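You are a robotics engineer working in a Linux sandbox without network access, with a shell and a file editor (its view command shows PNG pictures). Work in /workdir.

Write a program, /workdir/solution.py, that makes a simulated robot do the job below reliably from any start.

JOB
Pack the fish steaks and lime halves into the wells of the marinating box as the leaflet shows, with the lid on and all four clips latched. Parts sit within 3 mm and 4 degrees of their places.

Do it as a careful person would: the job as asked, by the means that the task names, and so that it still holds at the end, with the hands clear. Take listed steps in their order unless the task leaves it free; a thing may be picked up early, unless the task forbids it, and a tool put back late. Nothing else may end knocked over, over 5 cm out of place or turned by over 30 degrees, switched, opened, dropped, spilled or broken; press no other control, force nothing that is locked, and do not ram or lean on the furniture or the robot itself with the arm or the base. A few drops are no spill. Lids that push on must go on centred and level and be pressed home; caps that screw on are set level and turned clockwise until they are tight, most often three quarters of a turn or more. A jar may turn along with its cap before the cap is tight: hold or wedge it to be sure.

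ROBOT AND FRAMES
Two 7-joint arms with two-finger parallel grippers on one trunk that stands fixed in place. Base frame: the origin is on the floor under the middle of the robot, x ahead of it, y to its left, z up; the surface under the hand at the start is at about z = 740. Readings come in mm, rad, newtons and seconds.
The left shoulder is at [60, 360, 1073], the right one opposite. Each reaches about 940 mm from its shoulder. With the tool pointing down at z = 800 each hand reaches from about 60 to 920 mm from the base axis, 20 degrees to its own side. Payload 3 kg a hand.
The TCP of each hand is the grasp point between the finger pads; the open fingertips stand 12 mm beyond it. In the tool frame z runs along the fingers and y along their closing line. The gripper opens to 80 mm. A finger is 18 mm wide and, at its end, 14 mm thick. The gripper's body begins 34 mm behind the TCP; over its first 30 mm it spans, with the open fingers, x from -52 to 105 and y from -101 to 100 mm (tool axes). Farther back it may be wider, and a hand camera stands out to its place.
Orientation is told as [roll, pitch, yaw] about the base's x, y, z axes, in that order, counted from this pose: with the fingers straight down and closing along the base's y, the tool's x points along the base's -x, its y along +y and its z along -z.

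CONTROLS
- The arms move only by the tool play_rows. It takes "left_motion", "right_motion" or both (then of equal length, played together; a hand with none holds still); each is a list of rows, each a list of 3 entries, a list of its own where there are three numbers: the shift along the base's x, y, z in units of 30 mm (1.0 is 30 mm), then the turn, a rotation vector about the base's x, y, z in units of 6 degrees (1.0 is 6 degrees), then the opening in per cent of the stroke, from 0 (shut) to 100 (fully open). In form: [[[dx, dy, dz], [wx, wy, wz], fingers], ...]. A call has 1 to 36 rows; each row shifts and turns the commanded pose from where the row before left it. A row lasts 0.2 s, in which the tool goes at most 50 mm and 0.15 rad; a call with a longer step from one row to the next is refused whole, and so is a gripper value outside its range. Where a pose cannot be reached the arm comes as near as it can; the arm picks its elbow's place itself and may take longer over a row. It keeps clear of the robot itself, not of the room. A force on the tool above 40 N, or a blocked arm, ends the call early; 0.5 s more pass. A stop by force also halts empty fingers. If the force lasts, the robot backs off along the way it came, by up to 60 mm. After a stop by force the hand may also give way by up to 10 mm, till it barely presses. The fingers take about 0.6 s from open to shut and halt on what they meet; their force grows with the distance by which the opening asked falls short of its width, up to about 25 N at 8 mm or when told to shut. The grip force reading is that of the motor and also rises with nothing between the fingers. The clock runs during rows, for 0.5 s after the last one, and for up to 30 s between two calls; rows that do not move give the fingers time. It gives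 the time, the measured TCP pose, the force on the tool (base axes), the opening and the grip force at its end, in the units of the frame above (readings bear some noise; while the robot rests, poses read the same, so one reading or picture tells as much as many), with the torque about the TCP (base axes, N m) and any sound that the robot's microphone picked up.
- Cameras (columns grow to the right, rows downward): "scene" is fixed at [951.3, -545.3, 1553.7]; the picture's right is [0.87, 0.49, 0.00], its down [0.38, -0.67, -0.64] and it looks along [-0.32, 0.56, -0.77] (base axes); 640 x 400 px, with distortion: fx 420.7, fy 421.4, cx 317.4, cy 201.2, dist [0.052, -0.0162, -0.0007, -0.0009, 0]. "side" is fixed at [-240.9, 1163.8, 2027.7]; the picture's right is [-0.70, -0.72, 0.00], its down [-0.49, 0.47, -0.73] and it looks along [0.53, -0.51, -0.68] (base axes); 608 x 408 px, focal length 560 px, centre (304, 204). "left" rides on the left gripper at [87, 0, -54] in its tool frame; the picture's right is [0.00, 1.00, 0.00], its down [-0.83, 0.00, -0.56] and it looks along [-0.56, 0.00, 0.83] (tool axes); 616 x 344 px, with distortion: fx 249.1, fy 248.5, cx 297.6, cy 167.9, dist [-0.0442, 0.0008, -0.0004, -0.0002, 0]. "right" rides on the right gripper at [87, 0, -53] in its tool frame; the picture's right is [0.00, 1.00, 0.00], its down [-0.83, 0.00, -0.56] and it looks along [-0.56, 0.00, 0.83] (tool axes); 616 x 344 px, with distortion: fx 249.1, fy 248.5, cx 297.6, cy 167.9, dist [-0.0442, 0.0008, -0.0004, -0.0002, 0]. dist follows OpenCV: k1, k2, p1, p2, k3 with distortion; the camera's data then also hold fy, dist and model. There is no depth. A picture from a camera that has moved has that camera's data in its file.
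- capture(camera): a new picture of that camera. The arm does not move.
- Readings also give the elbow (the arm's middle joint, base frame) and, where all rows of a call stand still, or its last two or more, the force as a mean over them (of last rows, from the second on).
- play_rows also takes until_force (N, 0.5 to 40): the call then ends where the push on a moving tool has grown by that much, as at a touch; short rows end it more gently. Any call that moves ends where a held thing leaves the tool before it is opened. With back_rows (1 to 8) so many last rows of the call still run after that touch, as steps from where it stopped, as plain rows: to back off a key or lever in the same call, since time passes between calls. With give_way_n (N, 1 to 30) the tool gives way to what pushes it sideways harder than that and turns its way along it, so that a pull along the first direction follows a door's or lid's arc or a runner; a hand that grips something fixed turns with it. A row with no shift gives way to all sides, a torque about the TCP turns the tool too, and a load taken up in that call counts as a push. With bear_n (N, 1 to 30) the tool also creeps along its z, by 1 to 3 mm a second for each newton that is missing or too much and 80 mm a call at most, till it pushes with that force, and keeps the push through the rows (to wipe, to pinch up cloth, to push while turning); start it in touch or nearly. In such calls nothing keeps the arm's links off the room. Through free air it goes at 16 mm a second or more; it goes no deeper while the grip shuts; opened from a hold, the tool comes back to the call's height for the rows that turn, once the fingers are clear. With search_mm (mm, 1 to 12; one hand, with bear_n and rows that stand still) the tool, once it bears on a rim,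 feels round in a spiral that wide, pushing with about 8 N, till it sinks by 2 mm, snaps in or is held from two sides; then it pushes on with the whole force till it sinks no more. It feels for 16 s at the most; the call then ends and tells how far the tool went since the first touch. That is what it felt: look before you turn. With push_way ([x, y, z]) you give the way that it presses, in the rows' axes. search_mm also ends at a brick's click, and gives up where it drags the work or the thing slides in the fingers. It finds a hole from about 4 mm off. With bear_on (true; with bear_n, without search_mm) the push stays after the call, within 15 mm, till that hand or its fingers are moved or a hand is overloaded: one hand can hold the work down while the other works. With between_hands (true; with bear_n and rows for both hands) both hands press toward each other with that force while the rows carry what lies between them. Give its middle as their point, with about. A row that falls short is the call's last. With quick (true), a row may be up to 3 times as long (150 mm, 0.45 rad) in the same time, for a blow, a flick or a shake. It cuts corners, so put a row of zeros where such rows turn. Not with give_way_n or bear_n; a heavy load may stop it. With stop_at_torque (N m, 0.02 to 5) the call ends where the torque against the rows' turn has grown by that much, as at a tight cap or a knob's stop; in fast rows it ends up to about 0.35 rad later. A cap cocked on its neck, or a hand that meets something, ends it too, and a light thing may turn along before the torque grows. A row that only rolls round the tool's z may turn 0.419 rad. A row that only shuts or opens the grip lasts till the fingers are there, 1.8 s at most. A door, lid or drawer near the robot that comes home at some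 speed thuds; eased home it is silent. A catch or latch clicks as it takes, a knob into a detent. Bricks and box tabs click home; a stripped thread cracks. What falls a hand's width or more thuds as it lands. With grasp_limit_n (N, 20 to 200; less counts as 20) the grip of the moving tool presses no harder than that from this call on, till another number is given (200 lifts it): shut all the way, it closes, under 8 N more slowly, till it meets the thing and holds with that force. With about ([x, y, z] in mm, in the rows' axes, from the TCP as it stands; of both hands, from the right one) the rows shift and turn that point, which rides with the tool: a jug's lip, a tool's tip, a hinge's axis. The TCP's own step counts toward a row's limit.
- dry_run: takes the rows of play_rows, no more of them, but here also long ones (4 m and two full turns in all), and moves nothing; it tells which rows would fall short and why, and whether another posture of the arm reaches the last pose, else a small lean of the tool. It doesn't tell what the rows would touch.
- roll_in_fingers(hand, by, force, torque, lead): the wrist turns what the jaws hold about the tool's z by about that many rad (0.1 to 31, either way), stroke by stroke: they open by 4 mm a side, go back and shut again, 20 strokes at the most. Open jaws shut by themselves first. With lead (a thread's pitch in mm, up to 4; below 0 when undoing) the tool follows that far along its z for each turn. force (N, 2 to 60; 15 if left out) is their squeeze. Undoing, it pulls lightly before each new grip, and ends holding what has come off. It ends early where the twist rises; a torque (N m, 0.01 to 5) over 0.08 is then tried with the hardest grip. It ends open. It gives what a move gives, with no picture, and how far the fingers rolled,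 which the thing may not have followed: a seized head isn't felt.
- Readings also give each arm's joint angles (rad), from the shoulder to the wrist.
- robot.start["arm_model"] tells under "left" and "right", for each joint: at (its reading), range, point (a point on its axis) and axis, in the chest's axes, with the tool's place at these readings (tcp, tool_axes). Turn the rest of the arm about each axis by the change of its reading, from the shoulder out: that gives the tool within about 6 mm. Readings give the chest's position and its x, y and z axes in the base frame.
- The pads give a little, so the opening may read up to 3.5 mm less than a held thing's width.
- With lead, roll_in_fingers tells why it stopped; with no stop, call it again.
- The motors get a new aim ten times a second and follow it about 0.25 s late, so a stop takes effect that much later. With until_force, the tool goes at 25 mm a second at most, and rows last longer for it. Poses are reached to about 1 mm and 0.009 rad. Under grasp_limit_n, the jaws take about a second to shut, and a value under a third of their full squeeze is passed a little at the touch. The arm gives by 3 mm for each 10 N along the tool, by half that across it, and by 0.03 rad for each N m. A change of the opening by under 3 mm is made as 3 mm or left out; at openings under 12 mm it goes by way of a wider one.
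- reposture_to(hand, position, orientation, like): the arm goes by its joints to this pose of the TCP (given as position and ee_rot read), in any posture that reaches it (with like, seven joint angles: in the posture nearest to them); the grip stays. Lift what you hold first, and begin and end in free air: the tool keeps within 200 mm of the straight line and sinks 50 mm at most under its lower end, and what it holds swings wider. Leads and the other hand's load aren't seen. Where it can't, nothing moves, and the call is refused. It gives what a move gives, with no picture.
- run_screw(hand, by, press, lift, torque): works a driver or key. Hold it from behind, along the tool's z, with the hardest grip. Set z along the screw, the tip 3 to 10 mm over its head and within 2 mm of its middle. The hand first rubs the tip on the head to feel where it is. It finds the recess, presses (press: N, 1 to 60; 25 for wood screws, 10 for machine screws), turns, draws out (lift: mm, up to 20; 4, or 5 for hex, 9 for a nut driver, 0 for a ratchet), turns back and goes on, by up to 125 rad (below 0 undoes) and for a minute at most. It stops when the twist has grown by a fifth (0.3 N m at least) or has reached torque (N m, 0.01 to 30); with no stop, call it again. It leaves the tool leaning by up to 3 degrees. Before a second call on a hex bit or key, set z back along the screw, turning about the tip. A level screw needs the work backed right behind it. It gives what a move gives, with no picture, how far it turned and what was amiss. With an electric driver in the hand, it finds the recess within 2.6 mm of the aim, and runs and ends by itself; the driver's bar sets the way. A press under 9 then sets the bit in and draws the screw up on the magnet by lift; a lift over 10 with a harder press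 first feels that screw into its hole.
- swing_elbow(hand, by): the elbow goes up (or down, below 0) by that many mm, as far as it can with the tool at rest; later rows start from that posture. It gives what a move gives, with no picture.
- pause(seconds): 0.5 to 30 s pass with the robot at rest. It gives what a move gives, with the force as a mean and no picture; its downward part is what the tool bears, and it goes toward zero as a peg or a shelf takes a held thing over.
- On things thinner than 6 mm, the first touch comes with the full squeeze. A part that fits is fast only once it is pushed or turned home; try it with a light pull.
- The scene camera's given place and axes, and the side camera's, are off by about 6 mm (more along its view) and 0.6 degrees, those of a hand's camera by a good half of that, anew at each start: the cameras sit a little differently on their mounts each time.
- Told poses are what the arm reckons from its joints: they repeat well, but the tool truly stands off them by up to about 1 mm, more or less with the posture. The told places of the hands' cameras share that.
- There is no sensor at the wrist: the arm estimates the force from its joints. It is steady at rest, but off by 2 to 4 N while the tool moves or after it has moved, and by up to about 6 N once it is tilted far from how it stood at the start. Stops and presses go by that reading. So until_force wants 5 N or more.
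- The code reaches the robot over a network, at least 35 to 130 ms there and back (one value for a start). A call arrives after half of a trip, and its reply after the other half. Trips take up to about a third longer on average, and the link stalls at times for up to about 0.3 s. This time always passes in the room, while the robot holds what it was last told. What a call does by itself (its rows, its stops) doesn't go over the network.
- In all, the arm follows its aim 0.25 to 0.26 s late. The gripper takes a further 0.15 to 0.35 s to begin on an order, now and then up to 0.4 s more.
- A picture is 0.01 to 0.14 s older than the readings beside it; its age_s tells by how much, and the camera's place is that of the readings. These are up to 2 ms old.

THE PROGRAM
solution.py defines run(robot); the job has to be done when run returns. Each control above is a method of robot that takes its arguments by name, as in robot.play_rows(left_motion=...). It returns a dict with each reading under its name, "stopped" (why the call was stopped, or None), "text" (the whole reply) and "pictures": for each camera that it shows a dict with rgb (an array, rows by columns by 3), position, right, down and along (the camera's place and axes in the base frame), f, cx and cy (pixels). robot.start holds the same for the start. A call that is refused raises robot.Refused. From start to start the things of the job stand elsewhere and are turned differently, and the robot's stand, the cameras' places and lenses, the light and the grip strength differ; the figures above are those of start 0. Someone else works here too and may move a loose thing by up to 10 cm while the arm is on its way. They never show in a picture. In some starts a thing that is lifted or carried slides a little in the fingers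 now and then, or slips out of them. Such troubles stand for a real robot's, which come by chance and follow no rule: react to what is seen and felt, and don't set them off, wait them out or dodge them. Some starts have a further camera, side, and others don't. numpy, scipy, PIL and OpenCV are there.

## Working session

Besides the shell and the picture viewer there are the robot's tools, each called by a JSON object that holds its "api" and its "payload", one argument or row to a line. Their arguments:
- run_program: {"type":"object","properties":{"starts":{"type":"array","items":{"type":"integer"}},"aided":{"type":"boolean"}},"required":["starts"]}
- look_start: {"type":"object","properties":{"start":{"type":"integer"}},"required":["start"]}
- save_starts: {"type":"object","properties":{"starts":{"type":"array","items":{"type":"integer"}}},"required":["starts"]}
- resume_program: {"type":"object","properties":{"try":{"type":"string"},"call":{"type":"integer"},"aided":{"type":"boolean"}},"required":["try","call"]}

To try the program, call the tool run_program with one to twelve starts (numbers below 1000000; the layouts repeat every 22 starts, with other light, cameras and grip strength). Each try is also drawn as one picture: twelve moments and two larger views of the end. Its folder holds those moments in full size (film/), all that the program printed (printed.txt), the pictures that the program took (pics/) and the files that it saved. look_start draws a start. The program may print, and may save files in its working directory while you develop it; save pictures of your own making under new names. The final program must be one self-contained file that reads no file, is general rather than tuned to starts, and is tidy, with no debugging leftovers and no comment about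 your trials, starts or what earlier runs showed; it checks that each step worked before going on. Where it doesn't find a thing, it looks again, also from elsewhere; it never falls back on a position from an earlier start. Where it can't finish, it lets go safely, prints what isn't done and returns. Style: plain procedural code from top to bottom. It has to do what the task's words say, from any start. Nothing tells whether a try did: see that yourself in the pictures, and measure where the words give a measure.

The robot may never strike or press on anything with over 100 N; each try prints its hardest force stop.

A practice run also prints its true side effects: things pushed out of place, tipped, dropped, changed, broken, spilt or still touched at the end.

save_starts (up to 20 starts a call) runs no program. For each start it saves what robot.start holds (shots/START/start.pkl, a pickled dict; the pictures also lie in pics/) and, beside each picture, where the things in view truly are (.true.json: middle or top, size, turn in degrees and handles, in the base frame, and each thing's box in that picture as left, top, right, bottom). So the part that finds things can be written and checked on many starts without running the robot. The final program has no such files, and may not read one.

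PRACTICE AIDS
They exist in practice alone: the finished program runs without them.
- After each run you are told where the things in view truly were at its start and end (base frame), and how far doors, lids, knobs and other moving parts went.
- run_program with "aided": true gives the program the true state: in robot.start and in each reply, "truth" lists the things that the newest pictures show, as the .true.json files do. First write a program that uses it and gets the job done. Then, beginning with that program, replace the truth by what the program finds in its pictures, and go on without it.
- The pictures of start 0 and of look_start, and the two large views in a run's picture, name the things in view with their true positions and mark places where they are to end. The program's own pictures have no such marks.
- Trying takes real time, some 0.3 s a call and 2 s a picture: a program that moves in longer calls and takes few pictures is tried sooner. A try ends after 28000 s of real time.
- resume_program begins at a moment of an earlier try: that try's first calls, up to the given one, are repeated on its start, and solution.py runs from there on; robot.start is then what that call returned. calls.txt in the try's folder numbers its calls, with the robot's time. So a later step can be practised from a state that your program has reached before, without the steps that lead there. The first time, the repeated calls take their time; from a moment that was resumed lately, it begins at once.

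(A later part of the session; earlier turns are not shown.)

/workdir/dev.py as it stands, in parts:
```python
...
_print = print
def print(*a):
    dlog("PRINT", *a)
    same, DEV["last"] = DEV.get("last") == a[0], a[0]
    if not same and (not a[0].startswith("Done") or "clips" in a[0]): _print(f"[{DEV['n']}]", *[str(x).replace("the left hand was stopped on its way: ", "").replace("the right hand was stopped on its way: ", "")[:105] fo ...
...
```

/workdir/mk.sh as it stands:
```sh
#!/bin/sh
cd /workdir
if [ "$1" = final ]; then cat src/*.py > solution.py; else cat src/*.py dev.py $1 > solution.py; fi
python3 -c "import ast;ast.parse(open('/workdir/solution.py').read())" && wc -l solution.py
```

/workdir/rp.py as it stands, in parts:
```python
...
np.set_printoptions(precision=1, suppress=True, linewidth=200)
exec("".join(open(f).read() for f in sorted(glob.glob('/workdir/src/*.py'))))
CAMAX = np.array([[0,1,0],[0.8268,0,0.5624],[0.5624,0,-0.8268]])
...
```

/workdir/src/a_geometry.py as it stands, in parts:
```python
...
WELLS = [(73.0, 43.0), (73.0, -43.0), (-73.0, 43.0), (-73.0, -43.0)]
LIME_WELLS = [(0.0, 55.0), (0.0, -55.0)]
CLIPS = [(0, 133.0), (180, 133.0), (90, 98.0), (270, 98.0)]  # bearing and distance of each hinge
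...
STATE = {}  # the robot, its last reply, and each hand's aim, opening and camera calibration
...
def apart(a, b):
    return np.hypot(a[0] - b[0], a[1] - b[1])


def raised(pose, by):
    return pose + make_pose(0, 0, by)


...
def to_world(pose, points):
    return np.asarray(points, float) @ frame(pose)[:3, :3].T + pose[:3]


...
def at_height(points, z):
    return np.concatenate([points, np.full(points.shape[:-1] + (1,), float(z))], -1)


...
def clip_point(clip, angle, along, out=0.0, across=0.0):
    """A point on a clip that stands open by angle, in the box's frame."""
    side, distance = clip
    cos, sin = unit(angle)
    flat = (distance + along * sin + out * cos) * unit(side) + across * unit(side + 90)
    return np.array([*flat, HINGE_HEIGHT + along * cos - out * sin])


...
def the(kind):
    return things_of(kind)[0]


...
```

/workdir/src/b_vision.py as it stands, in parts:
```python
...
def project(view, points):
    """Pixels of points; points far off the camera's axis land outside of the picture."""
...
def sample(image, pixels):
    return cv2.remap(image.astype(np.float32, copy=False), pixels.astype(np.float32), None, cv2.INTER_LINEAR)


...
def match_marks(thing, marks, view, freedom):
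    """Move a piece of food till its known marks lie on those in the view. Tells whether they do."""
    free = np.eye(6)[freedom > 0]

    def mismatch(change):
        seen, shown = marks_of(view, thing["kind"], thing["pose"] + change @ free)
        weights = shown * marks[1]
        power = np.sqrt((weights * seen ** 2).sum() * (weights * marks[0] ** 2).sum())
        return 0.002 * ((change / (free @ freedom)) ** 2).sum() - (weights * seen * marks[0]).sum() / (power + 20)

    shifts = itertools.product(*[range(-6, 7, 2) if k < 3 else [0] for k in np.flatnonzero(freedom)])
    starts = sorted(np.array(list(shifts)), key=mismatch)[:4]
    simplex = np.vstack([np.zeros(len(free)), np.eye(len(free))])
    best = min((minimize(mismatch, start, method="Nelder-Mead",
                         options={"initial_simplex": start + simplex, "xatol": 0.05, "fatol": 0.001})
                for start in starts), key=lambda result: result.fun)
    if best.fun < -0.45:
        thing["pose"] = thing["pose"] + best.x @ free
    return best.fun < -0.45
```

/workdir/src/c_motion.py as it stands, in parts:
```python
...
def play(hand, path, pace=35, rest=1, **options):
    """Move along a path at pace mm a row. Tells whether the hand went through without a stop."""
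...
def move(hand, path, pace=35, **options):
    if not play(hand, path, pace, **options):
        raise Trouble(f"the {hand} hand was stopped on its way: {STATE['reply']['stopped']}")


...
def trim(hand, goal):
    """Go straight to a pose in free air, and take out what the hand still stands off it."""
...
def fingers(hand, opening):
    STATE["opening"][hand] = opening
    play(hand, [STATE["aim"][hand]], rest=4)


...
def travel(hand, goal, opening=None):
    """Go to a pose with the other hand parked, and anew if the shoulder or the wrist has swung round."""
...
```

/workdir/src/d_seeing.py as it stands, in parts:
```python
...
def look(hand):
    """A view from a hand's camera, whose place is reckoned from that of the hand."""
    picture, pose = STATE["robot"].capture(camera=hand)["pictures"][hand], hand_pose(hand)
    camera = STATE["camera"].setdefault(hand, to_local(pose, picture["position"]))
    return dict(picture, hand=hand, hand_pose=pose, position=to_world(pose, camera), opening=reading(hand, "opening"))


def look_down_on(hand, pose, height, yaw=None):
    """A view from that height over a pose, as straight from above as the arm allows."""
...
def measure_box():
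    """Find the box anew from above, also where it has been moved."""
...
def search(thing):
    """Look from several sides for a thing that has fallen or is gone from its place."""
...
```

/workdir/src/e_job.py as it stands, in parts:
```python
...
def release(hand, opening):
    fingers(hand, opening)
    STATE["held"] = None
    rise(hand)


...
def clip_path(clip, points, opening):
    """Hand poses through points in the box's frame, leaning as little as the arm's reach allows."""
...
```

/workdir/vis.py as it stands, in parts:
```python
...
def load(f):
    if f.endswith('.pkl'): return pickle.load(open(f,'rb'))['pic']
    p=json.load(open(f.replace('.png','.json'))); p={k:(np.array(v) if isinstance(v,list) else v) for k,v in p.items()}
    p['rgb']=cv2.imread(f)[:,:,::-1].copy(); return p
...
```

{"api": "run_program", "payload": {
  "starts": [85,82],
  "aided": true
}}

```text
start 85: the program ran to its end; ended at 1199 s after 661 calls; force stops 0; side effects: none; picture: runs/051_start85/film.png
truly, at the start (base frame, mm): steel marinating box middle [703.0, 207.0, 773.0], turned -103.0 degrees; white upper deck middle [598.0, 551.0, 755.0], turned -95.0 degrees; clear box lid middle [864.0, 537.0, 756.0], turned -167.0 degrees; turmeric rubbed fish steak middle [518.0, -73.0, 751.0], turned -9.0 degrees; turmeric rubbed fish steak middle [491.0, -289.0, 751.0], turned 56.0 degrees; turmeric rubbed fish steak middle [573.0, -147.0, 751.0], turned -178.0 degrees; turmeric rubbed fish steak middle [657.0, -241.0, 751.0], turned 34.0 degrees; turmeric rubbed fish steak middle [623.0, -36.0, 750.0], turned 122.0 degrees; turmeric rubbed fish steak middle [895.0, -210.0, 749.0], turned 84.0 degrees; turmeric rubbed fish steak middle [813.0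, -59.0, 751.0], turned -97.0 degrees; turmeric rubbed fish steak middle [818.0, -273.0, 751.0], turned -100.0 degrees; lime half middle [510.0, 208.0, 754.0], turned -83.0 degrees; lime half middle [519.0, 140.0, 754.0], turned -83.0 degrees; front box clip middle [584.0, 233.0, 781.0], turned to 70.0 degrees (shut 0.0, open 70.0); small steel dish middle [515.0, 174.0, 744.0], turned -83.0 degrees; steel fish board middle [660.0, -175.0, 741.0], turned -90.0 degrees
truly, at the end (base frame, mm): steel marinating box middle [703.0, 206.0, 773.0], turned -102.0 degrees; white upper deck middle [702.0, 207.0, 787.0], turned -102.0 degrees; clear box lid middle [703.0, 206.0, 816.0], turned 78.0 degrees; turmeric rubbed fish steak middle [676.0, 287.0, 755.0], turned 78.0 degrees; turmeric rubbed fish steak middle [729.0, 127.0, 755.0], turned 78.0 degrees; turmeric rubbed fish steak middle [645.0, 145.0, 755.0], turned -101.0 degrees; turmeric rubbed fish steak middle [677.0, 287.0, 785.0], turned -102.0 degrees; turmeric rubbed fish steak middle [760.0, 267.0, 755.0], turned -103.0 degrees; turmeric rubbed fish steak middle [728.0, 127.0, 785.0], turned 78.0 degrees; turmeric rubbed fish steak middle [646.0, 145.0, 785.0], turned -102.0 degrees; turmeric rubbed fish steak middle [758.0, 268.0, 785.0], turned 78.0 degrees; lime half middle [648.0, 218.0, 786.0], turned 116.0 degrees; lime half middle [754.0, 195.0, 786.0], turned 56.0 degrees; left box clip middle [731.0, 337.0, 798.0], turned to 0.0 degrees (shut 0.0, open 70.0)
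truly, parts that move: front box clip turns from 0 (shut) to 70 (open) degrees: 70 at the start, 0 to 70 on the way, 0 at the end; right box clip turns from 0 (shut) to 70 (open) degrees: 70 at the start, 0 to 70 on the way, 0 at the end; left box clip turns from 0 (shut) to 70 (open) degrees: 70 at the start, 0 to 70 on the way, 0 at the end; back box clip turns from 0 (shut) to 70 (open) degrees: 70 at the start, 0.1 to 70 on the way, 0.1 at the end
[250] Trouble with the upper steaks: stopped in row 6 (right hand): the held thing left the tool; the commanded
[392] Trouble with the upper steaks: stopped in row 7 (left hand): the held thing left the tool; the commanded 
[417] Trouble with the upper steaks: the steak slipped out of the fingers
[659] Done: the clips

start 82: the program ran to its end; ended at 1144 s after 616 calls; force stops 0; side effects: none; picture: runs/051_start82/film.png
truly, at the start (base frame, mm): steel marinating box middle [694.0, 266.0, 773.0], turned 1.0 degrees; white upper deck middle [571.0, 530.0, 755.0], turned -93.0 degrees; clear box lid middle [820.0, 643.0, 756.0], turned -104.0 degrees; turmeric rubbed fish steak middle [572.0, -80.0, 751.0], turned 76.0 degrees; turmeric rubbed fish steak middle [446.0, -127.0, 751.0], turned -118.0 degrees; turmeric rubbed fish steak middle [784.0, -77.0, 751.0], turned -37.0 degrees; turmeric rubbed fish steak middle [626.0, 106.0, 749.0], turned 26.0 degrees; turmeric rubbed fish steak middle [650.0, -18.0, 751.0], turned -81.0 degrees; turmeric rubbed fish steak middle [786.0, 34.0, 750.0], turned -144.0 degrees; turmeric rubbed fish steak middle [679.0, -261.0, 749.0], turned 63.0 degrees; turmeric rubbed fish steak middle [845.0, -197.0, 749.0], turned 45.0 degrees; lime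 half middle [488.0, 296.0, 754.0], turned -106.0 degrees; lime half middle [469.0, 230.0, 754.0], turned -106.0 degrees; left box clip middle [537.0, 264.0, 781.0], turned to 70.0 degrees (shut 0.0, open 70.0); small steel dish middle [478.0, 263.0, 744.0], turned -106.0 degrees; steel fish board middle [610.0, -75.0, 741.0], turned -90.0 degrees
truly, at the end (base frame, mm): steel marinating box middle [694.0, 267.0, 773.0], turned 1.0 degrees; white upper deck middle [693.0, 267.0, 787.0], turned 1.0 degrees; clear box lid middle [693.0, 267.0, 816.0], turned -179.0 degrees; turmeric rubbed fish steak middle [767.0, 224.0, 755.0], turned -179.0 degrees; turmeric rubbed fish steak middle [765.0, 312.0, 755.0], turned 1.0 degrees; turmeric rubbed fish steak middle [620.0, 222.0, 755.0], turned -179.0 degrees; turmeric rubbed fish steak middle [766.0, 225.0, 785.0], turned 1.0 degrees; turmeric rubbed fish steak middle [619.0, 309.0, 755.0], turned -178.0 degrees; turmeric rubbed fish steak middle [620.0, 309.0, 785.0], turned -179.0 degrees; turmeric rubbed fish steak middle [765.0, 311.0, 785.0], turned -179.0 degrees; turmeric rubbed fish steak middle [621.0, 224.0, 785.0], turned 1.0 degrees; lime half middle [694.0, 212.0, 786.0], turned 180.0 degrees; lime half middle [692.0, 323.0, 786.0], turned 0.0 degrees; back box clip middle [692.0, 365.0, 798.0], turned to 0.0 degrees (shut 0.0, open 70.0)
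truly, parts that move: left box clip turns from 0 (shut) to 70 (open) degrees: 70 at the start, 0 to 70 on the way, 0 at the end; back box clip turns from 0 (shut) to 70 (open) degrees: 70 at the start, 0 to 70 on the way, 0 at the end; front box clip turns from 0 (shut) to 70 (open) degrees: 70 at the start, -0 to 70 on the way, -0 at the end; right box clip turns from 0 (shut) to 70 (open) degrees: 70 at the start, 0 to 70 on the way, 0 at the end
[614] Done: the clips
```

```bash
cd /workdir && python3 acc3.py 51; cat > acc4.py <<'EOF'
import glob,sys,pickle,numpy as np
np.set_printoptions(precision=1,suppress=True,linewidth=200)
for d in sys.argv[1:]:
    L=pickle.load(open('runs/'+d+'/log.pkl','rb'))['log']; last=None; print(d)
    for e in L:
        T=e['truth']; g=lambda s:[np.array(t['centre'],float) for t in T if s in t['name'] and 'centre' in t]
        b=g('marinating box')
        if not b: continue
        b=b[0]; st=[s for s in g('steak') if np.hypot(*(s-b)[:2])<95 and s[2]<790]; dk=g('deck'); lm=g('lime half')
        if len(st)!=8 or not dk or len(lm)!=2: continue
        st=np.array(st)
        row=np.r_[b[:2],st[st[:,2]<770].mean(0)[:2],st[st[:,2]>770].mean(0)[:2],np.mean(lm,0)[:2],dk[0][:2]]
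        eb=[t['pose'] for t in e['things'] if t['kind']=='box'][0]; ed=[t['pose'] for t in e['things'] if t['kind']=='deck'][0]
        if last is None or (row!=last).any(): print(e['view']['n'],e['stack'][-2:],row,'est',eb[[0,1,3]],ed[[0,1,3]])
        last=row
EOF
python3 acc4.py 051_start85 051_start82 047_start66; grep -h "RESULT deck\|^\[[0-9]*\] mount" runs/051_start8*/log.txt | cut -c1-150 | uniq | head -30
```

```text
051_start82 [-1.   0.2 -0.2  0.5 -1.   1.   0.   1. ] change [ 0.   1.  -0.2 -0.5 -0.8 -0.2  0.  -0.5 -1.  -1. ]
051_start85 [-0.2  0.  -0.2  0.  -1.   0.   0.   0. ] change [ 0.  -1.  -0.2  0.5 -0.5  0.8 -1.   0.5 -1.   1. ]
[-0.62  0.12 -0.25  0.25 -1.    0.5   0.    0.5  -0.25  0.   -0.62  0.25 -0.5   0.   -1.    0.  ]
[0.38 0.12 0.   0.25 0.   0.5  0.   0.5  0.   0.5  0.12 0.5  0.5  0.5  0.   1.  ]
051_start85
516 ['inspect', 'look_down_on'] [703.  207.  702.8 207.  702.8 207.  702.  207.  703.  207. ] est [702.6 207.4  77.6] [702.4 207.8  77.3]
567 ['measure_box', 'look_down_on'] [703.  207.  702.5 207.  702.2 207.5 701.5 207.  702.  207. ] est [703.1 207.1  77.7] [703.  207.5  77.3]
593 ['measure_box', 'look_down_on'] [703.  206.  702.5 207.  702.  207.2 701.5 206.5 702.  207. ] est [702.9 207.   77.7] [702.7 207.4  77.4]
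620 ['measure_box', 'look_down_on'] [703.  206.  702.5 206.  701.5 206.5 701.  206.5 702.  207. ] est [702.7 207.1  78.2] [702.6 207.5  77.8]
646 ['measure_box', 'look_down_on'] [703.  206.  702.5 206.5 702.2 206.8 701.  206.5 702.  207. ] est [703.4 206.6  78.1] [703.2 207.   77.8]
051_start82
470 ['inspect', 'look_down_on'] [694.  266.  693.  266.2 693.8 266.5 693.  267.  694.  267. ] est [693.4 267.3   1.1] [693.6 267.1   1. ]
507 ['inspect', 'look_down_on'] [694.  266.  693.2 266.2 693.8 266.5 693.  267.  694.  267. ] est [692.9 267.2   1.1] [693.1 267.1   0.9]
524 ['measure_box', 'look_down_on'] [694.  267.  693.2 266.5 693.8 266.8 693.  267.  694.  267. ] est [693.5 266.6   0.9] [693.7 266.4   0.8]
550 ['measure_box', 'look_down_on'] [693.  267.  692.8 266.8 693.  267.2 693.  267.5 693.  267. ] est [693.6 267.    1. ] [693.8 266.8   0.9]
575 ['measure_box', 'look_down_on'] [694.  267.  692.8 266.8 693.  267.2 693.  268.  693.  267. ] est [693.3 267.1   0.9] [693.5 267.    0.8]
601 ['measure_box', 'look_down_on'] [694.  267.  692.8 266.8 693.  267.2 693.  267.5 693.  267. ] est [693.3 267.2   1. ] [693.5 267.1   0.9]
047_start66
474 ['inspect', 'look_down_on'] [741.  189.  741.2 189.5 741.  189.2 741.5 190.  742.  190. ] est [741.7 189.6  62.4] [741.7 190.7  62.3]
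524 ['inspect', 'look_down_on'] [742.  189.  741.2 189.5 741.  189.2 741.5 190.  742.  190. ] est [741.5 189.8  62.3] [741.5 190.9  62.2]
542 ['measure_box', 'look_down_on'] [741.  189.  741.2 189.5 741.2 189.5 741.5 190.5 742.  190. ] est [741.8 188.4  62.3] [741.8 189.5  62.1]
569 ['measure_box', 'look_down_on'] [741.  189.  740.5 190.2 740.2 189.8 740.5 190.5 741.  191. ] est [741.8 187.9  62.3] [741.8 189.   62.2]
593 ['measure_box', 'look_down_on'] [741.  189.  740.2 190.  740.  189.5 740.5 190.  741.  190. ] est [741.3 188.7  62.2] [741.3 189.7  62.1]
617 ['measure_box', 'look_down_on'] [740.  189.  738.8 189.5 738.2 188.8 739.  189.5 739.  190. ] est [740.5 188.3  62.3] [740.6 189.4  62.2]
[26] mount {'left': [0.0, 0.0, 0.0, 0.0, 0.0, 0.0], 'right': [4.12, 0.65, 6.05, -0.12, -0.18, -0.03]}
[40] mount {'left': [1.33, 1.38, -0.04, 0.26, -0.21, -0.02], 'right': [4.12, 0.65, 6.05, -0.12, -0.18, -0.03]}
[247] RESULT deck(0,0,32) est [ 0.2 -0.2 -0.1 -0.1  0.1  0.1] true [0. 1. 0.] 0.0 tilt 0.0 True
[249] RESULT deck(0,0,32) est [ 0.2 -0.2 -0.1 -0.1  0.1  0.1] true [0. 1. 0.] 0.0 tilt 0.0 True
[429] mount {'left': [1.33, 1.38, -0.04, 0.26, -0.21, -0.02], 'right': [4.12, 0.65, 6.05, -0.12, -0.18, -0.03]}
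[26] mount {'left': [0.0, 0.0, 0.0, 0.0, 0.0, 0.0], 'right': [2.62, -0.66, 4.93, -0.07, 0.01, 0.04]}
[40] mount {'left': [-1.08, -1.2, 2.35, 0.1, 0.18, 0.06], 'right': [2.62, -0.66, 4.93, -0.07, 0.01, 0.04]}
[184] RESULT deck(0,0,32) est [ 0.3  0.4  0.6 -0.3  0.3 -0.1] true [-0.2  1.   0. ] 0.0 tilt 0.0 True
[186] RESULT deck(0,0,32) est [ 0.3  0.3  0.6 -0.3  0.3 -0.1] true [-0.2  1.   0. ] 0.0 tilt 0.0 True
[266] mount {'left': [-1.08, -1.2, 2.35, 0.1, 0.18, 0.06], 'right': [2.62, -0.66, 4.93, -0.07, 0.01, 0.04]}
[404] mount {'left': [-1.08, -1.2, 2.35, 0.1, 0.18, 0.06], 'right': [2.62, -0.66, 4.93, -0.07, 0.01, 0.04]}
[429] mount {'left': [-1.08, -1.2, 2.35, 0.1, 0.18, 0.06], 'right': [2.62, -0.66, 4.93, -0.07, 0.01, 0.04]}
```

```bash
cd /workdir && grep -h "push_clip latch\|pull_clip latch\|CLIP\|fingers pull_clip" runs/047_start66/log.txt | sed -E 's/ +/ /g' | cut -c1-175; grep -h "push_clip latch\|pull_clip latch\|CLIP" runs/051_start85/log.txt | sed -E 's/ +/ /g' | cut -c1-175
```

```text
[532] CLIP 0 70.0 true {}
[537] fingers pull_clip l 5 [819.4, 336.4, 788.2] [ 0. -0.2 -117.7] F [-1.2, 1.6, 1.2] op 32.0 18.1 t 1027.6 
[538] pull_clip latch l 15 [809.7, 319.5, 807.8] [ 0.1 0.3 -117.6] F [-0.9, 4.5, -3.9] op 32.0 18.1 t 1031.2 
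[544] CLIP 0 30.0 true {}
[549] push_clip latch l 14 [815.1, 327.7, 811.3] [ 0.2 0. -117.8] F [-1.5, 3.2, -0.9] op 0.0 34.2 t 1052.3 heard: click 
[550] push_clip latch l 4 [824.2, 346.6, 801.0] [ 0.2 0. -117.8] F [-0.6, 0.7, -0.4] op 0.0 34.6 t 1053.7 
[555] CLIP 0 3.0 true {}
[559] CLIP 180 70.0 true {}
[564] fingers pull_clip l 5 [664.1, 39.8, 788.4] [ -0.1 0. -117.4] F [-1.4, 0.5, 0.2] op 32.0 18.3 t 1077.4 
[565] pull_clip latch l 15 [673.2, 57.8, 808.5] [ 0. -0.4 -117.5] F [-1.9, -4.2, -5.3] op 32.0 18.7 t 1081.0 
[571] CLIP 180 25.0 true {}
[574] push_clip latch l 13 [667.7, 49.6, 812.4] [ 0. 0. -118.] F [-1.2, -1.3, 0.2] op 0.0 32.0 t 1099.2 heard: click 
[575] push_clip latch l 4 [659.1, 32.3, 802.9] [ 0. 0. -118.] F [0.2, 1.8, 1.6] op 0.0 31.7 t 1100.6 
[580] CLIP 180 0.0 true {}
[584] CLIP 90 70.0 true {}
[588] fingers pull_clip l 5 [625.1, 250.1, 788.3] [ 0. 0.2 -27.5] F [1.1, 2.1, 0.8] op 32.0 18.0 t 1123.4 
[589] pull_clip latch l 15 [643.1, 240.5, 808.6] [ 0. 0.5 -27.4] F [-5.8, 3.3, -4.6] op 32.0 17.8 t 1127.0 
[595] CLIP 90 26.0 true {}
[598] push_clip latch l 13 [632.3, 245.4, 811.8] [ 0.1 0.1 -27.5] F [-1.7, 2.2, -0.6] op 0.0 34.8 t 1147.9 heard: click 
[599] push_clip latch l 4 [615.5, 255.0, 802.2] [ 0.1 0.1 -27.5] F [0.2, 0.4, 1.4] op 0.0 34.6 t 1149.3 
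[604] CLIP 90 1.0 true {}
[608] CLIP 270 70.0 true {}
[612] fingers pull_clip l 5 [857.6, 128.6, 788.5] [ -2.2 12. 152.1] F [-1.4, 4.0, 2.6] op 32.3 18.1 t 1174.1 
[613] pull_clip latch l 15 [839.0, 136.5, 806.9] [ -1.5 12.5 152.6] F [4.4, -1.9, -6.9] op 32.0 21.5 t 1177.6 
[619] CLIP 270 26.0 true {}
[623] push_clip latch l 13 [846.8, 129.6, 811.6] [ -3.4 15.6 151. ] F [0.2, 0.2, 0.8] op 0.0 34.9 t 1200.7 heard: click 
[624] push_clip latch l 4 [863.6, 120.6, 801.9] [ -3.2 15.6 151. ] F [-2.0, -0.4, 2.1] op 0.0 34.8 t 1202.1 
[629] CLIP 270 1.0 true {}
[558] CLIP 0 70.0 true {}
[563] pull_clip latch l 15 [734.7, 350.8, 809.4] [ 0. 0.5 -102.2] F [0.0, 5.5, -0.7] op 32.0 17.4 t 1010.3 
[569] CLIP 0 28.0 true {}
[574] push_clip latch l 14 [736.2, 360.1, 811.0] [ 0. 0.3 -102.1] F [1.3, 2.0, -0.1] op 0.0 34.2 t 1031.1 heard: click 
[575] push_clip latch l 4 [740.0, 379.7, 800.3] [ 0. 0.3 -102.1] F [0.0, 1.2, 0.4] op 0.0 34.0 t 1032.5 
[580] CLIP 0 0.0 true {}
[584] CLIP 180 70.0 true {}
[589] pull_clip latch l 15 [672.6, 64.2, 808.9] [ -0.1 -0.6 -102.2] F [-1.0, -2.0, -4.0] op 32.0 17.8 t 1058.0 
[595] CLIP 180 28.0 true {}
[600] push_clip latch l 14 [669.7, 53.0, 810.8] [ 0.2 0.1 -101.6] F [0.6, -0.8, -1.5] op 0.0 32.3 t 1078.9 heard: click 
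[601] push_clip latch l 4 [665.6, 32.9, 800.5] [ 0.2 0.1 -101.6] F [0.6, 0.2, -1.1] op 0.0 32.1 t 1080.3 
[606] CLIP 180 1.0 true {}
[610] CLIP 90 70.0 true {}
[616] pull_clip latch l 15 [594.3, 230.4, 810.5] [ 0.1 -0.1 -11.9] F [-2.9, 1.6, -0.2] op 32.0 17.5 t 1108.3 
[622] CLIP 90 27.0 true {}
[626] push_clip latch l 13 [582.8, 231.5, 811.1] [ 0.1 0.1 -11.9] F [-0.7, -0.3, -0.5] op 0.0 34.0 t 1128.7 heard: click 
[627] push_clip latch l 4 [564.4, 234.9, 801.8] [ 0.1 0.1 -11.9] F [1.5, 0.5, 0.8] op 0.0 34.3 t 1130.1 
[632] CLIP 90 2.0 true {}
[636] CLIP 270 70.0 true {}
[642] pull_clip latch l 15 [812.2, 183.1, 807.8] [ 0.1 -0.1 -12.1] F [3.6, 0.0, -4.5] op 32.0 17.5 t 1159.4 
[648] CLIP 270 26.0 true {}
[653] push_clip latch l 13 [822.7, 182.4, 811.5] [ -0.3 -4.3 -11.8] F [1.4, 0.2, -1.2] op 0.0 34.3 t 1182.8 heard: click 
[654] push_clip latch l 4 [841.1, 177.9, 801.7] [ -0.3 -4.2 -11.9] F [0.8, 0.8, -1.2] op 0.0 33.8 t 1184.2 
[659] CLIP 270 0.0 true {}
```

```bash
cd /workdir && cat mkres.py; head -c 600 res.py; echo; tail -c 900 res.py; sed -n 550,560p runs/051_start85/calls.txt | cut -c1-120; python3 - <<'EOF'
import pickle
L=pickle.load(open('runs/051_start85/log.pkl','rb'))['log']
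for e in L:
    if e['view']['n'] in (556,567):
        print(e['view']['n'],e['stack'])
        for t in e['truth']:
            if 'clip' in t['name'] or 'marinating' in t['name']: print(t)
EOF
```

```text
"""mkres.py RUN CALL [script]: solution.py that resumes with the state of that run"""
import sys,pickle,base64,os,zlib
folder,call=sys.argv[1],int(sys.argv[2])
L=pickle.load(open(f"/workdir/runs/{folder}/log.pkl","rb")); e=[e for e in L["log"] if e["view"]["n"]<=call][-1]
st={k:L["state"][k] for k in ("mount","gain","table","camera") if k in L["state"]}; st.update(e.get("state",{})); st["held"]=e["held"]
blob=base64.b64encode(zlib.compress(pickle.dumps((st,e["things"]))))
body='''
def get_bearings():
    restore(); tweak()
def tweak(): pass
LAST = 6
_ls = leaflet_steps
def leaflet_steps(): return _ls()[int(np.searchsorted([4, 5, 7, 11, 12], sum(t["packed"] for t in SAVED[1]), "right")):LAST]
'''+(open(sys.argv[3]).read() if len(sys.argv)>3 else '')
open('/workdir/extra.py','w').write(f'''
import base64, zlib
SAVED = pickle.loads(zlib.decompress(base64.b64decode({blob!r})))
def restore():
    STATE.update(SAVED[0]); THINGS[:] = SAVED[1]; DEV["n"] = {call}
    for h in PARKED: STATE["opening"][h] = SAVED[0].get("opening", {{}}).get(h, float(reading(h, "opening")))
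'''+body)
os.system('/workdir/mk.sh extra.py')

# ---- resume harness
def restore(robot, folder, call):
    begin(robot)
    L = pickle.load(open(f"/workdir/runs/{folder}/log.pkl", "rb"))
    e = [e for e in L["log"] if e["view"]["n"] <= call][-1]
    STATE.update({k: L["state"][k] for k in ("mount", "gain", "table", "camera", "face") if k in L["state"]})
    THINGS[:] = e["things"]; STATE["held"] = e["held"]; DEV["n"] = call
    for h in PARKED: STATE["opening"][h] = float(reading(h, "opening"))


# ---- resume harness
def restore(robot, folder, call):
    begin(robot)
    L = pickle.load(open(f"/workdir/runs/{folder}/log.pkl", "rb"))
    e = [e for e in L["log"] if e["view"]["n"] <= call][-1]
    STATE.update({k: L["state"][k] for k in ("mount", "gain", "table", "camera", "face") if k in L["state"]})
    THINGS[:] = e["things"]; STATE["held"] = e["held"]; DEV["n"] = call
    for h in PARKED: STATE["opening"][h] = float(reading(h, "opening"))
550 990.8 s capture
551 992.3 s play_rows
552 992.3 s capture
553 993.8 s play_rows
554 993.9 s capture
555 995.6 s play_rows
556 995.7 s capture
557 998.8 s play_rows
558 998.9 s capture
559 1001.9 s play_rows
560 1002.8 s play_rows
556 ['carry_out', 'latch', 'measure_box', 'look_down_on']
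{'name': 'steel marinating box', 'centre': [703.0, 207.0, 773.0], 'size': [256.0, 186.0, 66.0], 'yaw': -103.0, 'tilt': 0, 'foot_top_z': [740.0, 806.0]}
{'name': 'right box clip', 'centre': [668.0, 54.0, 781.0], 'handles': [[666.0, 43.0, 777.0]], 'moves': 'turns', 'axis': [0.98, -0.22, 0.0], 'pivot': [674.0, 77.0, 773.0], 'now': 70.0, 'shut_open': [0.0, 70.0]}
{'name': 'back box clip', 'centre': [822.0, 180.0, 781.0], 'handles': [[832.0, 177.0, 777.0]], 'moves': 'turns', 'axis': [0.22, 0.98, 0.0], 'pivot': [798.0, 185.0, 773.0], 'now': 70.0, 'shut_open': [0.0, 70.0]}
{'name': 'front box clip', 'centre': [584.0, 233.0, 781.0], 'handles': [[574.0, 236.0, 777.0]], 'moves': 'turns', 'axis': [-0.22, -0.98, 0.0], 'pivot': [607.0, 228.0, 773.0], 'now': 70.0, 'shut_open': [0.0, 70.0]}
567 ['carry_out', 'latch', 'measure_box', 'look_down_on']
{'name': 'steel marinating box', 'centre': [703.0, 207.0, 773.0], 'size': [256.0, 186.0, 66.0], 'yaw': -103.0, 'tilt': 0, 'foot_top_z': [740.0, 806.0]}
{'name': 'right box clip', 'centre': [668.0, 54.0, 781.0], 'handles': [[666.0, 43.0, 777.0]], 'moves': 'turns', 'axis': [0.98, -0.22, 0.0], 'pivot': [674.0, 77.0, 773.0], 'now': 70.0, 'shut_open': [0.0, 70.0]}
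{'name': 'back box clip', 'centre': [822.0, 180.0, 781.0], 'handles': [[832.0, 178.0, 777.0]], 'moves': 'turns', 'axis': [0.22, 0.98, 0.0], 'pivot': [798.0, 185.0, 773.0], 'now': 70.0, 'shut_open': [0.0, 70.0]}
{'name': 'front box clip', 'centre': [584.0, 233.0, 781.0], 'handles': [[573.0, 236.0, 777.0]], 'moves': 'turns', 'axis': [-0.22, -0.98, 0.0], 'pivot': [607.0, 228.0, 773.0], 'now': 70.0, 'shut_open': [0.0, 70.0]}
```

```bash
cd /workdir && cat > x4.py <<'EOF'
def report(tag):
    look_down_on("left", the("box")["pose"], 300, 0); fingers("left", 80)
    T = DEV["truth"]; g = lambda s, k="centre": np.array([t[k] for t in T if s in t["name"] and k in t], float)
    b = g("marinating box")[0]; st = g("steak")
    _print(tag, "box", b[:2], "piv", g("clip", "pivot")[:, :2].mean(0), len(g("clip")), "low", st[st[:, 2] < 770].mean(0)[:2], "up", st[st[:, 2] > 770].mean(0)[:2], "lime", g("lime half").mean(0)[:2], "deck", g("deck")[0][:2], g("clip", "now"))
def pinch(clip, across, steps):
    path = clip_path(clip, np.add([clip_point(clip, 70, 36, 0, across)], (0, 0, 3)), 46)
    if apart(path[0], STATE["aim"]["left"]) > 5 or STATE["aim"]["left"][2] > 800:
        travel("left", raised(path[0], 35), 46); trim("left", raised(path[0], 25))
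    move("left", path[:1], 5, until_force=8)
    for s in steps: fingers("left", s)
    fingers("left", 46)
def leaflet_steps():
    clip = CLIPS[2]
    measure_box(); report("start")
    for k in range(1, 7): pinch(clip, k, [29])
    report("fast+6"); measure_box()
    for k in range(1, 7): pinch(clip, -k, [38.3, 35.2, 32.1, 29])
    report("slow-6"); measure_box()
    for end in (20, 30):
        path = clip_path(clip, np.add([clip_point(clip, a, 36) for a in np.linspace(70, end, 8)], (0, 0, 3)), 46)
        travel("left", raised(path[0], 35), 46); trim("left", raised(path[0], 25)); move("left", path[:1], 5, until_force=8)
        for s in [38.3, 35.2, 32.1, 29]: fingers("left", s)
        for k in range(4):
            play("left", path[1:], 4, until_force=25); play("left", path[::-1], 4, until_force=25)
        release("left", 46)
        report(f"pull{end}"); measure_box()
    return []
park = lambda hands: None
EOF
python3 mkres.py 051_start85 556 x4.py
```

```text
1698 solution.py
```

{"api": "resume_program", "payload": {
  "try": "051_start85",
  "call": 556,
  "aided": true
}}

```text
start 85: the program ran to its end; ended at 996 s after 0 calls; force stops 0; side effects: none; picture: runs/052_start85/film.png
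truly, at the start (base frame, mm): steel marinating box middle [703.0, 207.0, 773.0], turned -103.0 degrees; white upper deck middle [598.0, 551.0, 755.0], turned -95.0 degrees; clear box lid middle [864.0, 537.0, 756.0], turned -167.0 degrees; turmeric rubbed fish steak middle [518.0, -73.0, 751.0], turned -9.0 degrees; turmeric rubbed fish steak middle [491.0, -289.0, 751.0], turned 56.0 degrees; turmeric rubbed fish steak middle [573.0, -147.0, 751.0], turned -178.0 degrees; turmeric rubbed fish steak middle [657.0, -241.0, 751.0], turned 34.0 degrees; turmeric rubbed fish steak middle [623.0, -36.0, 750.0], turned 122.0 degrees; turmeric rubbed fish steak middle [895.0, -210.0, 749.0], turned 84.0 degrees; turmeric rubbed fish steak middle [813.0, -59.0, 751.0], turned -97.0 degrees; turmeric rubbed fish steak middle [818.0, -273.0, 751.0], turned -100.0 degrees; lime half middle [510.0, 208.0, 754.0], turned -83.0 degrees; lime half middle [519.0, 140.0, 754.0], turned -83.0 degrees; front box clip middle [584.0, 233.0, 781.0], turned to 70.0 degrees (shut 0.0, open 70.0); small steel dish middle [515.0, 174.0, 744.0], turned -83.0 degrees; steel fish board middle [660.0, -175.0, 741.0], turned -90.0 degrees
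truly, at the end (base frame, mm): steel marinating box middle [703.0, 207.0, 773.0], turned -103.0 degrees; white upper deck middle [703.0, 207.0, 787.0], turned -103.0 degrees; clear box lid middle [702.0, 207.0, 816.0], turned 77.0 degrees; turmeric rubbed fish steak middle [676.0, 288.0, 755.0], turned 77.0 degrees; turmeric rubbed fish steak middle [729.0, 127.0, 755.0], turned 77.0 degrees; turmeric rubbed fish steak middle [645.0, 145.0, 755.0], turned -102.0 degrees; turmeric rubbed fish steak middle [678.0, 288.0, 785.0], turned -102.0 degrees; turmeric rubbed fish steak middle [761.0, 268.0, 755.0], turned -102.0 degrees; turmeric rubbed fish steak middle [728.0, 126.0, 785.0], turned 77.0 degrees; turmeric rubbed fish steak middle [645.0, 146.0, 785.0], turned -103.0 degrees; turmeric rubbed fish steak middle [760.0, 268.0, 785.0], turned 77.0 degrees; lime half middle [648.0, 219.0, 786.0], turned 115.0 degrees; lime half middle [756.0, 195.0, 786.0], turned 56.0 degrees; right box clip middle [668.0, 54.0, 781.0], turned to 70.0 degrees (shut 0.0, open 70.0); back box clip middle [822.0, 180.0, 781.0], turned to 70.0 degrees (shut 0.0, open 70.0); front box clip middle [584.0, 233.0, 781.0], turned to 70.0 degrees (shut 0.0, open 70.0)
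truly, parts that move: front box clip turns from 0 (shut) to 70 (open) degrees: 70 at the start, 70 to 70 on the way, 70 at the end; right box clip turns from 0 (shut) to 70 (open) degrees: 70 at the start, 70 to 70 on the way, 70 at the end; left box clip turns from 0 (shut) to 70 (open) degrees: 70 at the start, 70 to 70 on the way, 70 at the end; back box clip turns from 0 (shut) to 70 (open) degrees: 70 at the start, 70 to 70 on the way, 70 at the end
Traceback (most recent call last):
  File "solution.py", line 1650, in run
    _run(Spy(robot))
    ~~~~^^^^^^^^^^^^
  File "solution.py", line 1543, in run
    steps = leaflet_steps()
  File "solution.py", line 1684, in leaflet_steps
    measure_box(); report("start")
    ~~~~~~~~~~~^^
  File "solution.py", line 901, in measure_box
    part = (things_of("box") + things_of("lid", packed=True))[-1]
           ~~~~~~~~~~~~~~~~~~~~~~~~~~~~~~~~~~~~~~~~~~~~~~~~~~^^^^
IndexError: list index out of range
```

```bash
cd /workdir && sed -i 's/^def leaflet_steps():/leaflet_steps = lambda: []\ndef tweak():/' x4.py && python3 mkres.py 051_start85 556 x4.py
```

```text
1699 solution.py
```

{"api": "resume_program", "payload": {
  "try": "051_start85",
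  "call": 556,
  "aided": true
}}

```text
start 85: the program ran to its end; ended at 1220 s after 119 calls; force stops 0; side effects: none; picture: runs/053_start85/film.png
truly, at the start (base frame, mm): steel marinating box middle [703.0, 207.0, 773.0], turned -103.0 degrees; white upper deck middle [598.0, 551.0, 755.0], turned -95.0 degrees; clear box lid middle [864.0, 537.0, 756.0], turned -167.0 degrees; turmeric rubbed fish steak middle [518.0, -73.0, 751.0], turned -9.0 degrees; turmeric rubbed fish steak middle [491.0, -289.0, 751.0], turned 56.0 degrees; turmeric rubbed fish steak middle [573.0, -147.0, 751.0], turned -178.0 degrees; turmeric rubbed fish steak middle [657.0, -241.0, 751.0], turned 34.0 degrees; turmeric rubbed fish steak middle [623.0, -36.0, 750.0], turned 122.0 degrees; turmeric rubbed fish steak middle [895.0, -210.0, 749.0], turned 84.0 degrees; turmeric rubbed fish steak middle [813.0, -59.0, 751.0], turned -97.0 degrees; turmeric rubbed fish steak middle [818.0, -273.0, 751.0], turned -100.0 degrees; lime half middle [510.0, 208.0, 754.0], turned -83.0 degrees; lime half middle [519.0, 140.0, 754.0], turned -83.0 degrees; front box clip middle [584.0, 233.0, 781.0], turned to 70.0 degrees (shut 0.0, open 70.0); small steel dish middle [515.0, 174.0, 744.0], turned -83.0 degrees; steel fish board middle [660.0, -175.0, 741.0], turned -90.0 degrees
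truly, at the end (base frame, mm): steel marinating box middle [699.0, 204.0, 773.0], turned -102.0 degrees; white upper deck middle [699.0, 203.0, 787.0], turned -101.0 degrees; clear box lid middle [699.0, 203.0, 816.0], turned 79.0 degrees; turmeric rubbed fish steak middle [671.0, 281.0, 785.0], turned -100.0 degrees; turmeric rubbed fish steak middle [724.0, 125.0, 785.0], turned 76.0 degrees; turmeric rubbed fish steak middle [644.0, 143.0, 785.0], turned -102.0 degrees; turmeric rubbed fish steak middle [751.0, 265.0, 785.0], turned 81.0 degrees; lime half middle [645.0, 214.0, 786.0], turned 116.0 degrees; lime half middle [752.0, 193.0, 786.0], turned 57.0 degrees; back box clip middle [818.0, 180.0, 781.0], turned to 70.0 degrees (shut 0.0, open 70.0); right box clip middle [668.0, 50.0, 781.0], turned to 70.0 degrees (shut 0.0, open 70.0); front box clip middle [583.0, 228.0, 788.0], turned to 52.6 degrees (shut 0.0, open 70.0); left box clip middle [731.0, 358.0, 781.0], turned to 70.0 degrees (shut 0.0, open 70.0); small steel dish middle [515.0, 174.0, 744.0], turned -83.0 degrees; leaflet middle [1050.0, 50.0, 873.0], turned -93.0 degrees; steel fish board middle [660.0, -175.0, 741.0], turned -90.0 degrees
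truly, parts that move: front box clip turns from 0 (shut) to 70 (open) degrees: 70 at the start, 21.3 to 70 on the way, 52.6 at the end; right box clip turns from 0 (shut) to 70 (open) degrees: 70 at the start, 70 to 70 on the way, 70 at the end; back box clip turns from 0 (shut) to 70 (open) degrees: 70 at the start, 70 to 70 on the way, 70 at the end; left box clip turns from 0 (shut) to 70 (open) degrees: 70 at the start, 70 to 70 on the way, 70 at the end
solution.py:1674: RuntimeWarning: Mean of empty slice.
  _print(tag, "box", b[:2], "piv", g("clip", "pivot")[:, :2].mean(0), len(g("clip")), "low", st[st[:, 2] < 770].mean(0)[:2], "up", st[st[:, 2] > 770].mean(0)[:2], "lime", g("lime half").mean(0)[:2], "deck", g("deck")[0][:2], g("clip", "now"))
  ret = um.true_divide(
start box [703. 207.] piv [702.8 206.5] 4 low [nan nan] up [702.8 207. ] lime [702. 207.] deck [703. 207.] [70. 70. 70. 70.]
fast+6 box [702. 203.] piv [702. 203.] 4 low [nan nan] up [701.8 203.2] lime [701. 203.] deck [702. 204.] [70.  69.1 70.  70. ]
slow-6 box [702. 205.] piv [702.  204.5] 4 low [nan nan] up [701.5 204.2] lime [701. 204.] deck [702. 205.] [70.  67.9 70.  70. ]
pull20 box [700. 204.] piv [700. 204.] 4 low [nan nan] up [700.  205.8] lime [700. 205.] deck [701. 205.] [70.  58.6 70.  70. ]
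pull30 box [699. 204.] piv [699. 204.] 4 low [nan nan] up [697.5 203.5] lime [698.5 203.5] deck [699. 203.] [70.  52.6 70.  70. ]
```

```bash
cd /workdir && python3 - <<'EOF'
import re,glob,numpy as np
np.set_printoptions(precision=1,suppress=True)
arr=lambda s:np.array(s.replace(',',' ').split(),float)
for d in sorted(glob.glob('runs/047*')+glob.glob('runs/051*')):
    L=open(d+'/log.txt').read().split('\n')
    for i,l in enumerate(L):
        if 'pull_clip latch' in l:
            P=[re.search(r'l \d+ \[(.*?)\] \[(.*?)\] F \[(.*?)\] op (\S+) (\S+)',x) for x in L[i-2:i+2]]
            p=[arr(m[1]) for m in P]; F=[arr(m[3]) for m in P]
            u=(p[1]-p[2])[:2]; u/=np.linalg.norm(u); R=np.array([[u[0],u[1],0],[-u[1],u[0],0],[0,0,1]])
            print(d[5:],'pinch dF',R@(F[1]-F[0]),'release dF',R@(F[3]-F[2]),'dp',R@(p[3]-p[2]),P[2][4],P[2][5], 'heard' in L[i+1])
EOF
```

```text
047_start66 pinch dF [0.1 0.3 0. ] release dF [-3.2 -1.4  3.4] dp [-0.1 -0.   0. ] 32.0 18.1 False
047_start66 pinch dF [-0.2 -0.5  0.3] release dF [-3.3 -1.8  4. ] dp [-0.1 -0.   0.1] 32.0 18.7 False
047_start66 pinch dF [-0.7 -4.   0.5] release dF [-3.8  1.5  2.9] dp [-0.2 -0.   0.1] 32.0 17.8 False
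047_start66 pinch dF [-1.1  3.2  1.6] release dF [-5.7 -0.5  6.5] dp [0. 0. 0.] 32.0 21.5 False
047_start75 pinch dF [-0.9  2.9  0.4] release dF [-3.5 -1.3  4.2] dp [0. 0. 0.] 32.7 14.6 True
047_start75 pinch dF [ 0.2 -0.1 -0.1] release dF [-3.9  0.2 -0.4] dp [-1.  -0.4  0. ] 31.9 14.5 False
047_start75 pinch dF [0.5 3.1 1. ] release dF [-1.9 -3.1  2.3] dp [ 0.   0.  -0.1] 31.9 11.5 False
047_start75 pinch dF [-1.   0.9  0.4] release dF [-2.3 -0.9  2.5] dp [-0.2  0.   1. ] 31.9 11.6 False
047_start78 pinch dF [-1.1  3.1  0.5] release dF [-0.2 -1.1  3.1] dp [-0.3 -0.9  0.6] 32.0 7.7 False
047_start78 pinch dF [-0.3  0.6  0.5] release dF [-0.6 -0.7  2.3] dp [0.1 0.2 0.8] 32.0 8.1 False
047_start78 pinch dF [ 1.1 -1.8  0.1] release dF [-1.6  3.6  0.1] dp [0. 0. 0.] 32.0 7.5 False
047_start78 pinch dF [ 1.9  3.2 -1.5] release dF [-0.3 -2.8  2.2] dp [-0.1 -1.6  0.5] 32.0 8.0 False
047_start79 pinch dF [-0.1  2.2  1.1] release dF [-1.9 -3.7  3.9] dp [-0.1 -0.   0. ] 32.0 12.0 False
047_start79 pinch dF [-0.2 -0.3  0.5] release dF [-0.6 -0.4  2.6] dp [-0.3 -0.1  1. ] 32.0 11.8 False
047_start79 pinch dF [ 0.5 -2.7  0.4] release dF [-2.9 -2.4 -0.4] dp [-0.6 -0.1  0.5] 32.0 11.8 False
047_start79 pinch dF [0.3 0.3 0.3] release dF [-1.5  2.   3.5] dp [ 0.   0.  -0.1] 32.0 11.7 False
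051_start82 pinch dF [ 0.1 -0.3  0.1] release dF [0.  3.1 4.3] dp [ 0.1 -0.   0. ] 32.0 10.8 False
051_start82 pinch dF [1.9 1.8 0.4] release dF [-1.  -1.2  2.6] dp [0.2 0.1 1. ] 32.0 11.7 False
051_start82 pinch dF [-0.6 -0.3  0.2] release dF [-2.9  0.1  2.3] dp [-0.2  0.2  0.8] 32.0 11.8 False
051_start82 pinch dF [-1.9 -2.8 -0.1] release dF [-1.3  2.7  3.2] dp [-0.1  0.   0. ] 32.0 11.6 False
051_start85 pinch dF [-0.  -0.3  0.2] release dF [-4.  -1.9  0.3] dp [-0.1 -0.   0.1] 32.0 17.4 False
051_start85 pinch dF [-0.4 -5.2  0.2] release dF [-2.6  0.7  3.5] dp [0. 0. 0.] 32.0 17.8 False
051_start85 pinch dF [ 0.8 -0.3  1.9] release dF [-3.9 -0.2 -0.6] dp [-0.1  0.1 -0.7] 32.0 17.5 False
051_start85 pinch dF [-0.1 -0.1 -0.2] release dF [-2.4  0.3  4. ] dp [-0.1 -0.  -0.1] 32.0 17.5 False
```

```bash
cd /workdir && cat > x5t.py <<'EOF'
leaflet_steps = lambda: []
park = lambda hands: None
def tweak():
    measure_box()
    home = look_down_on("left", the("box")["pose"], 330, 0); home = STATE["aim"]["left"].copy()
    def report():
        travel("left", home, 80); trim("left", home); look("left"); fingers("left", 80)
        _print([t["now"] for t in sorted(DEV["truth"], key=lambda t: t["name"]) if "now" in t], end=" ")
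    report()
    for clip in CLIPS:
        VARIANT
        report()
EOF
cat > sl.py <<'EOF'
"""slides of contents relative to the box between report pictures"""
import sys,pickle,glob,re,cv2,numpy as np
exec(''.join(open(f).read() for f in sorted(glob.glob('src/*.py'))))
np.set_printoptions(precision=1,suppress=True,linewidth=200)
arr=lambda s:np.array(s.replace(',',' ').split(),float)
for d in sys.argv[1:]:
    d=glob.glob('runs/'+d+'*')[0]; P=pickle.load(open(d+'/log.pkl','rb')); STATE.update(P['state'])
    pics=sorted(glob.glob(d+'/pics/*left.png'))[-len(P['log']):]
    E=[(e,cv2.imread(p)) for e,p in zip(P['log'],pics) if e['stack'][-1]=='report']
    box=[t for t in E[0][0]['things'] if t['kind']=='box'][0]['pose']
    def patch(k,c,h,z,sh=(0,0)):
        g=np.moveaxis(np.mgrid[-h[0]:h[0]:.7,-h[1]:h[1]:.7],0,-1)+c+sh
        v=sample(cv2.GaussianBlur(E[k][1].astype(np.float32),(0,0),.9),project(E[k][0]['view'],to_world(box,at_height(g,z))))
        v=np.log(v+8); return np.dstack([v[...,0]-v[...,2],v[...,1]-v[...,2]])
    def shift(k,c,h,z):
        a=patch(k-1,c,h,z); f=lambda s:np.var(patch(k,c,h,z,s)-a,axis=(0,1)).sum()
        return minimize(f,[0,0],method='Nelder-Mead',options=dict(initial_simplex=[[0,0],[1,0],[0,1]],xatol=.01,fatol=1e-8)).x
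    L=open(d+'/log.txt').read().split('\n'); Fs=[]
    for i,l in enumerate(L):
        if 'fingers release' in l:
            M=[re.search(r'l \d+ \[(.*?)\] \[(.*?)\] F \[(.*?)\] op (\S+) (\S+)',x) for x in L[i-1:i+1]]; Fs.append(f'{arr(M[1][3])-arr(M[0][3])} {M[0][4]} {M[0][5]}')
    tot=0
    for k in range(1,len(E)):
        C=np.array([clip_point(c,70 if j>=k else 25,30)for j,c in enumerate(CLIPS) if j!=k-1])
        S=np.array([shift(k,c[:2],(22,22),c[2]) for c in C])
        A=lambda X:np.vstack([[[1,0,-y/100],[0,1,x/100]] for x,y in X[:,:2]])
        m=np.linalg.lstsq(A(C),S.ravel(),rcond=None)[0]
        W=np.array(WELLS+LIME_WELLS); R=np.array([shift(k,w,(30,18) if w[0] else (15,15),54) for w in W])-(A(W)@m).reshape(-1,2)
        tot=tot+R
        print(d[5:8],k,'box',m,'res %.2f'%np.std(A(C)@m-S.ravel()),'slide',np.linalg.norm(R,axis=1),'mean',R.mean(0),Fs[k-1])
    print('   total',np.linalg.norm(tot,axis=1))
EOF
mkv(){ python3 -c "import sys;open('x5.py','w').write(open('x5t.py').read().replace('VARIANT',sys.argv[1]))" "$1"; python3 mkres.py 051_start85 556 x5.py; }
declare -f mkv > mkv.sh
mkv 'pull_clip(clip, [clip_point(clip, a, 36) for a in np.linspace(70, 20, 8)], 29)'
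```

```text
1681 solution.py
```

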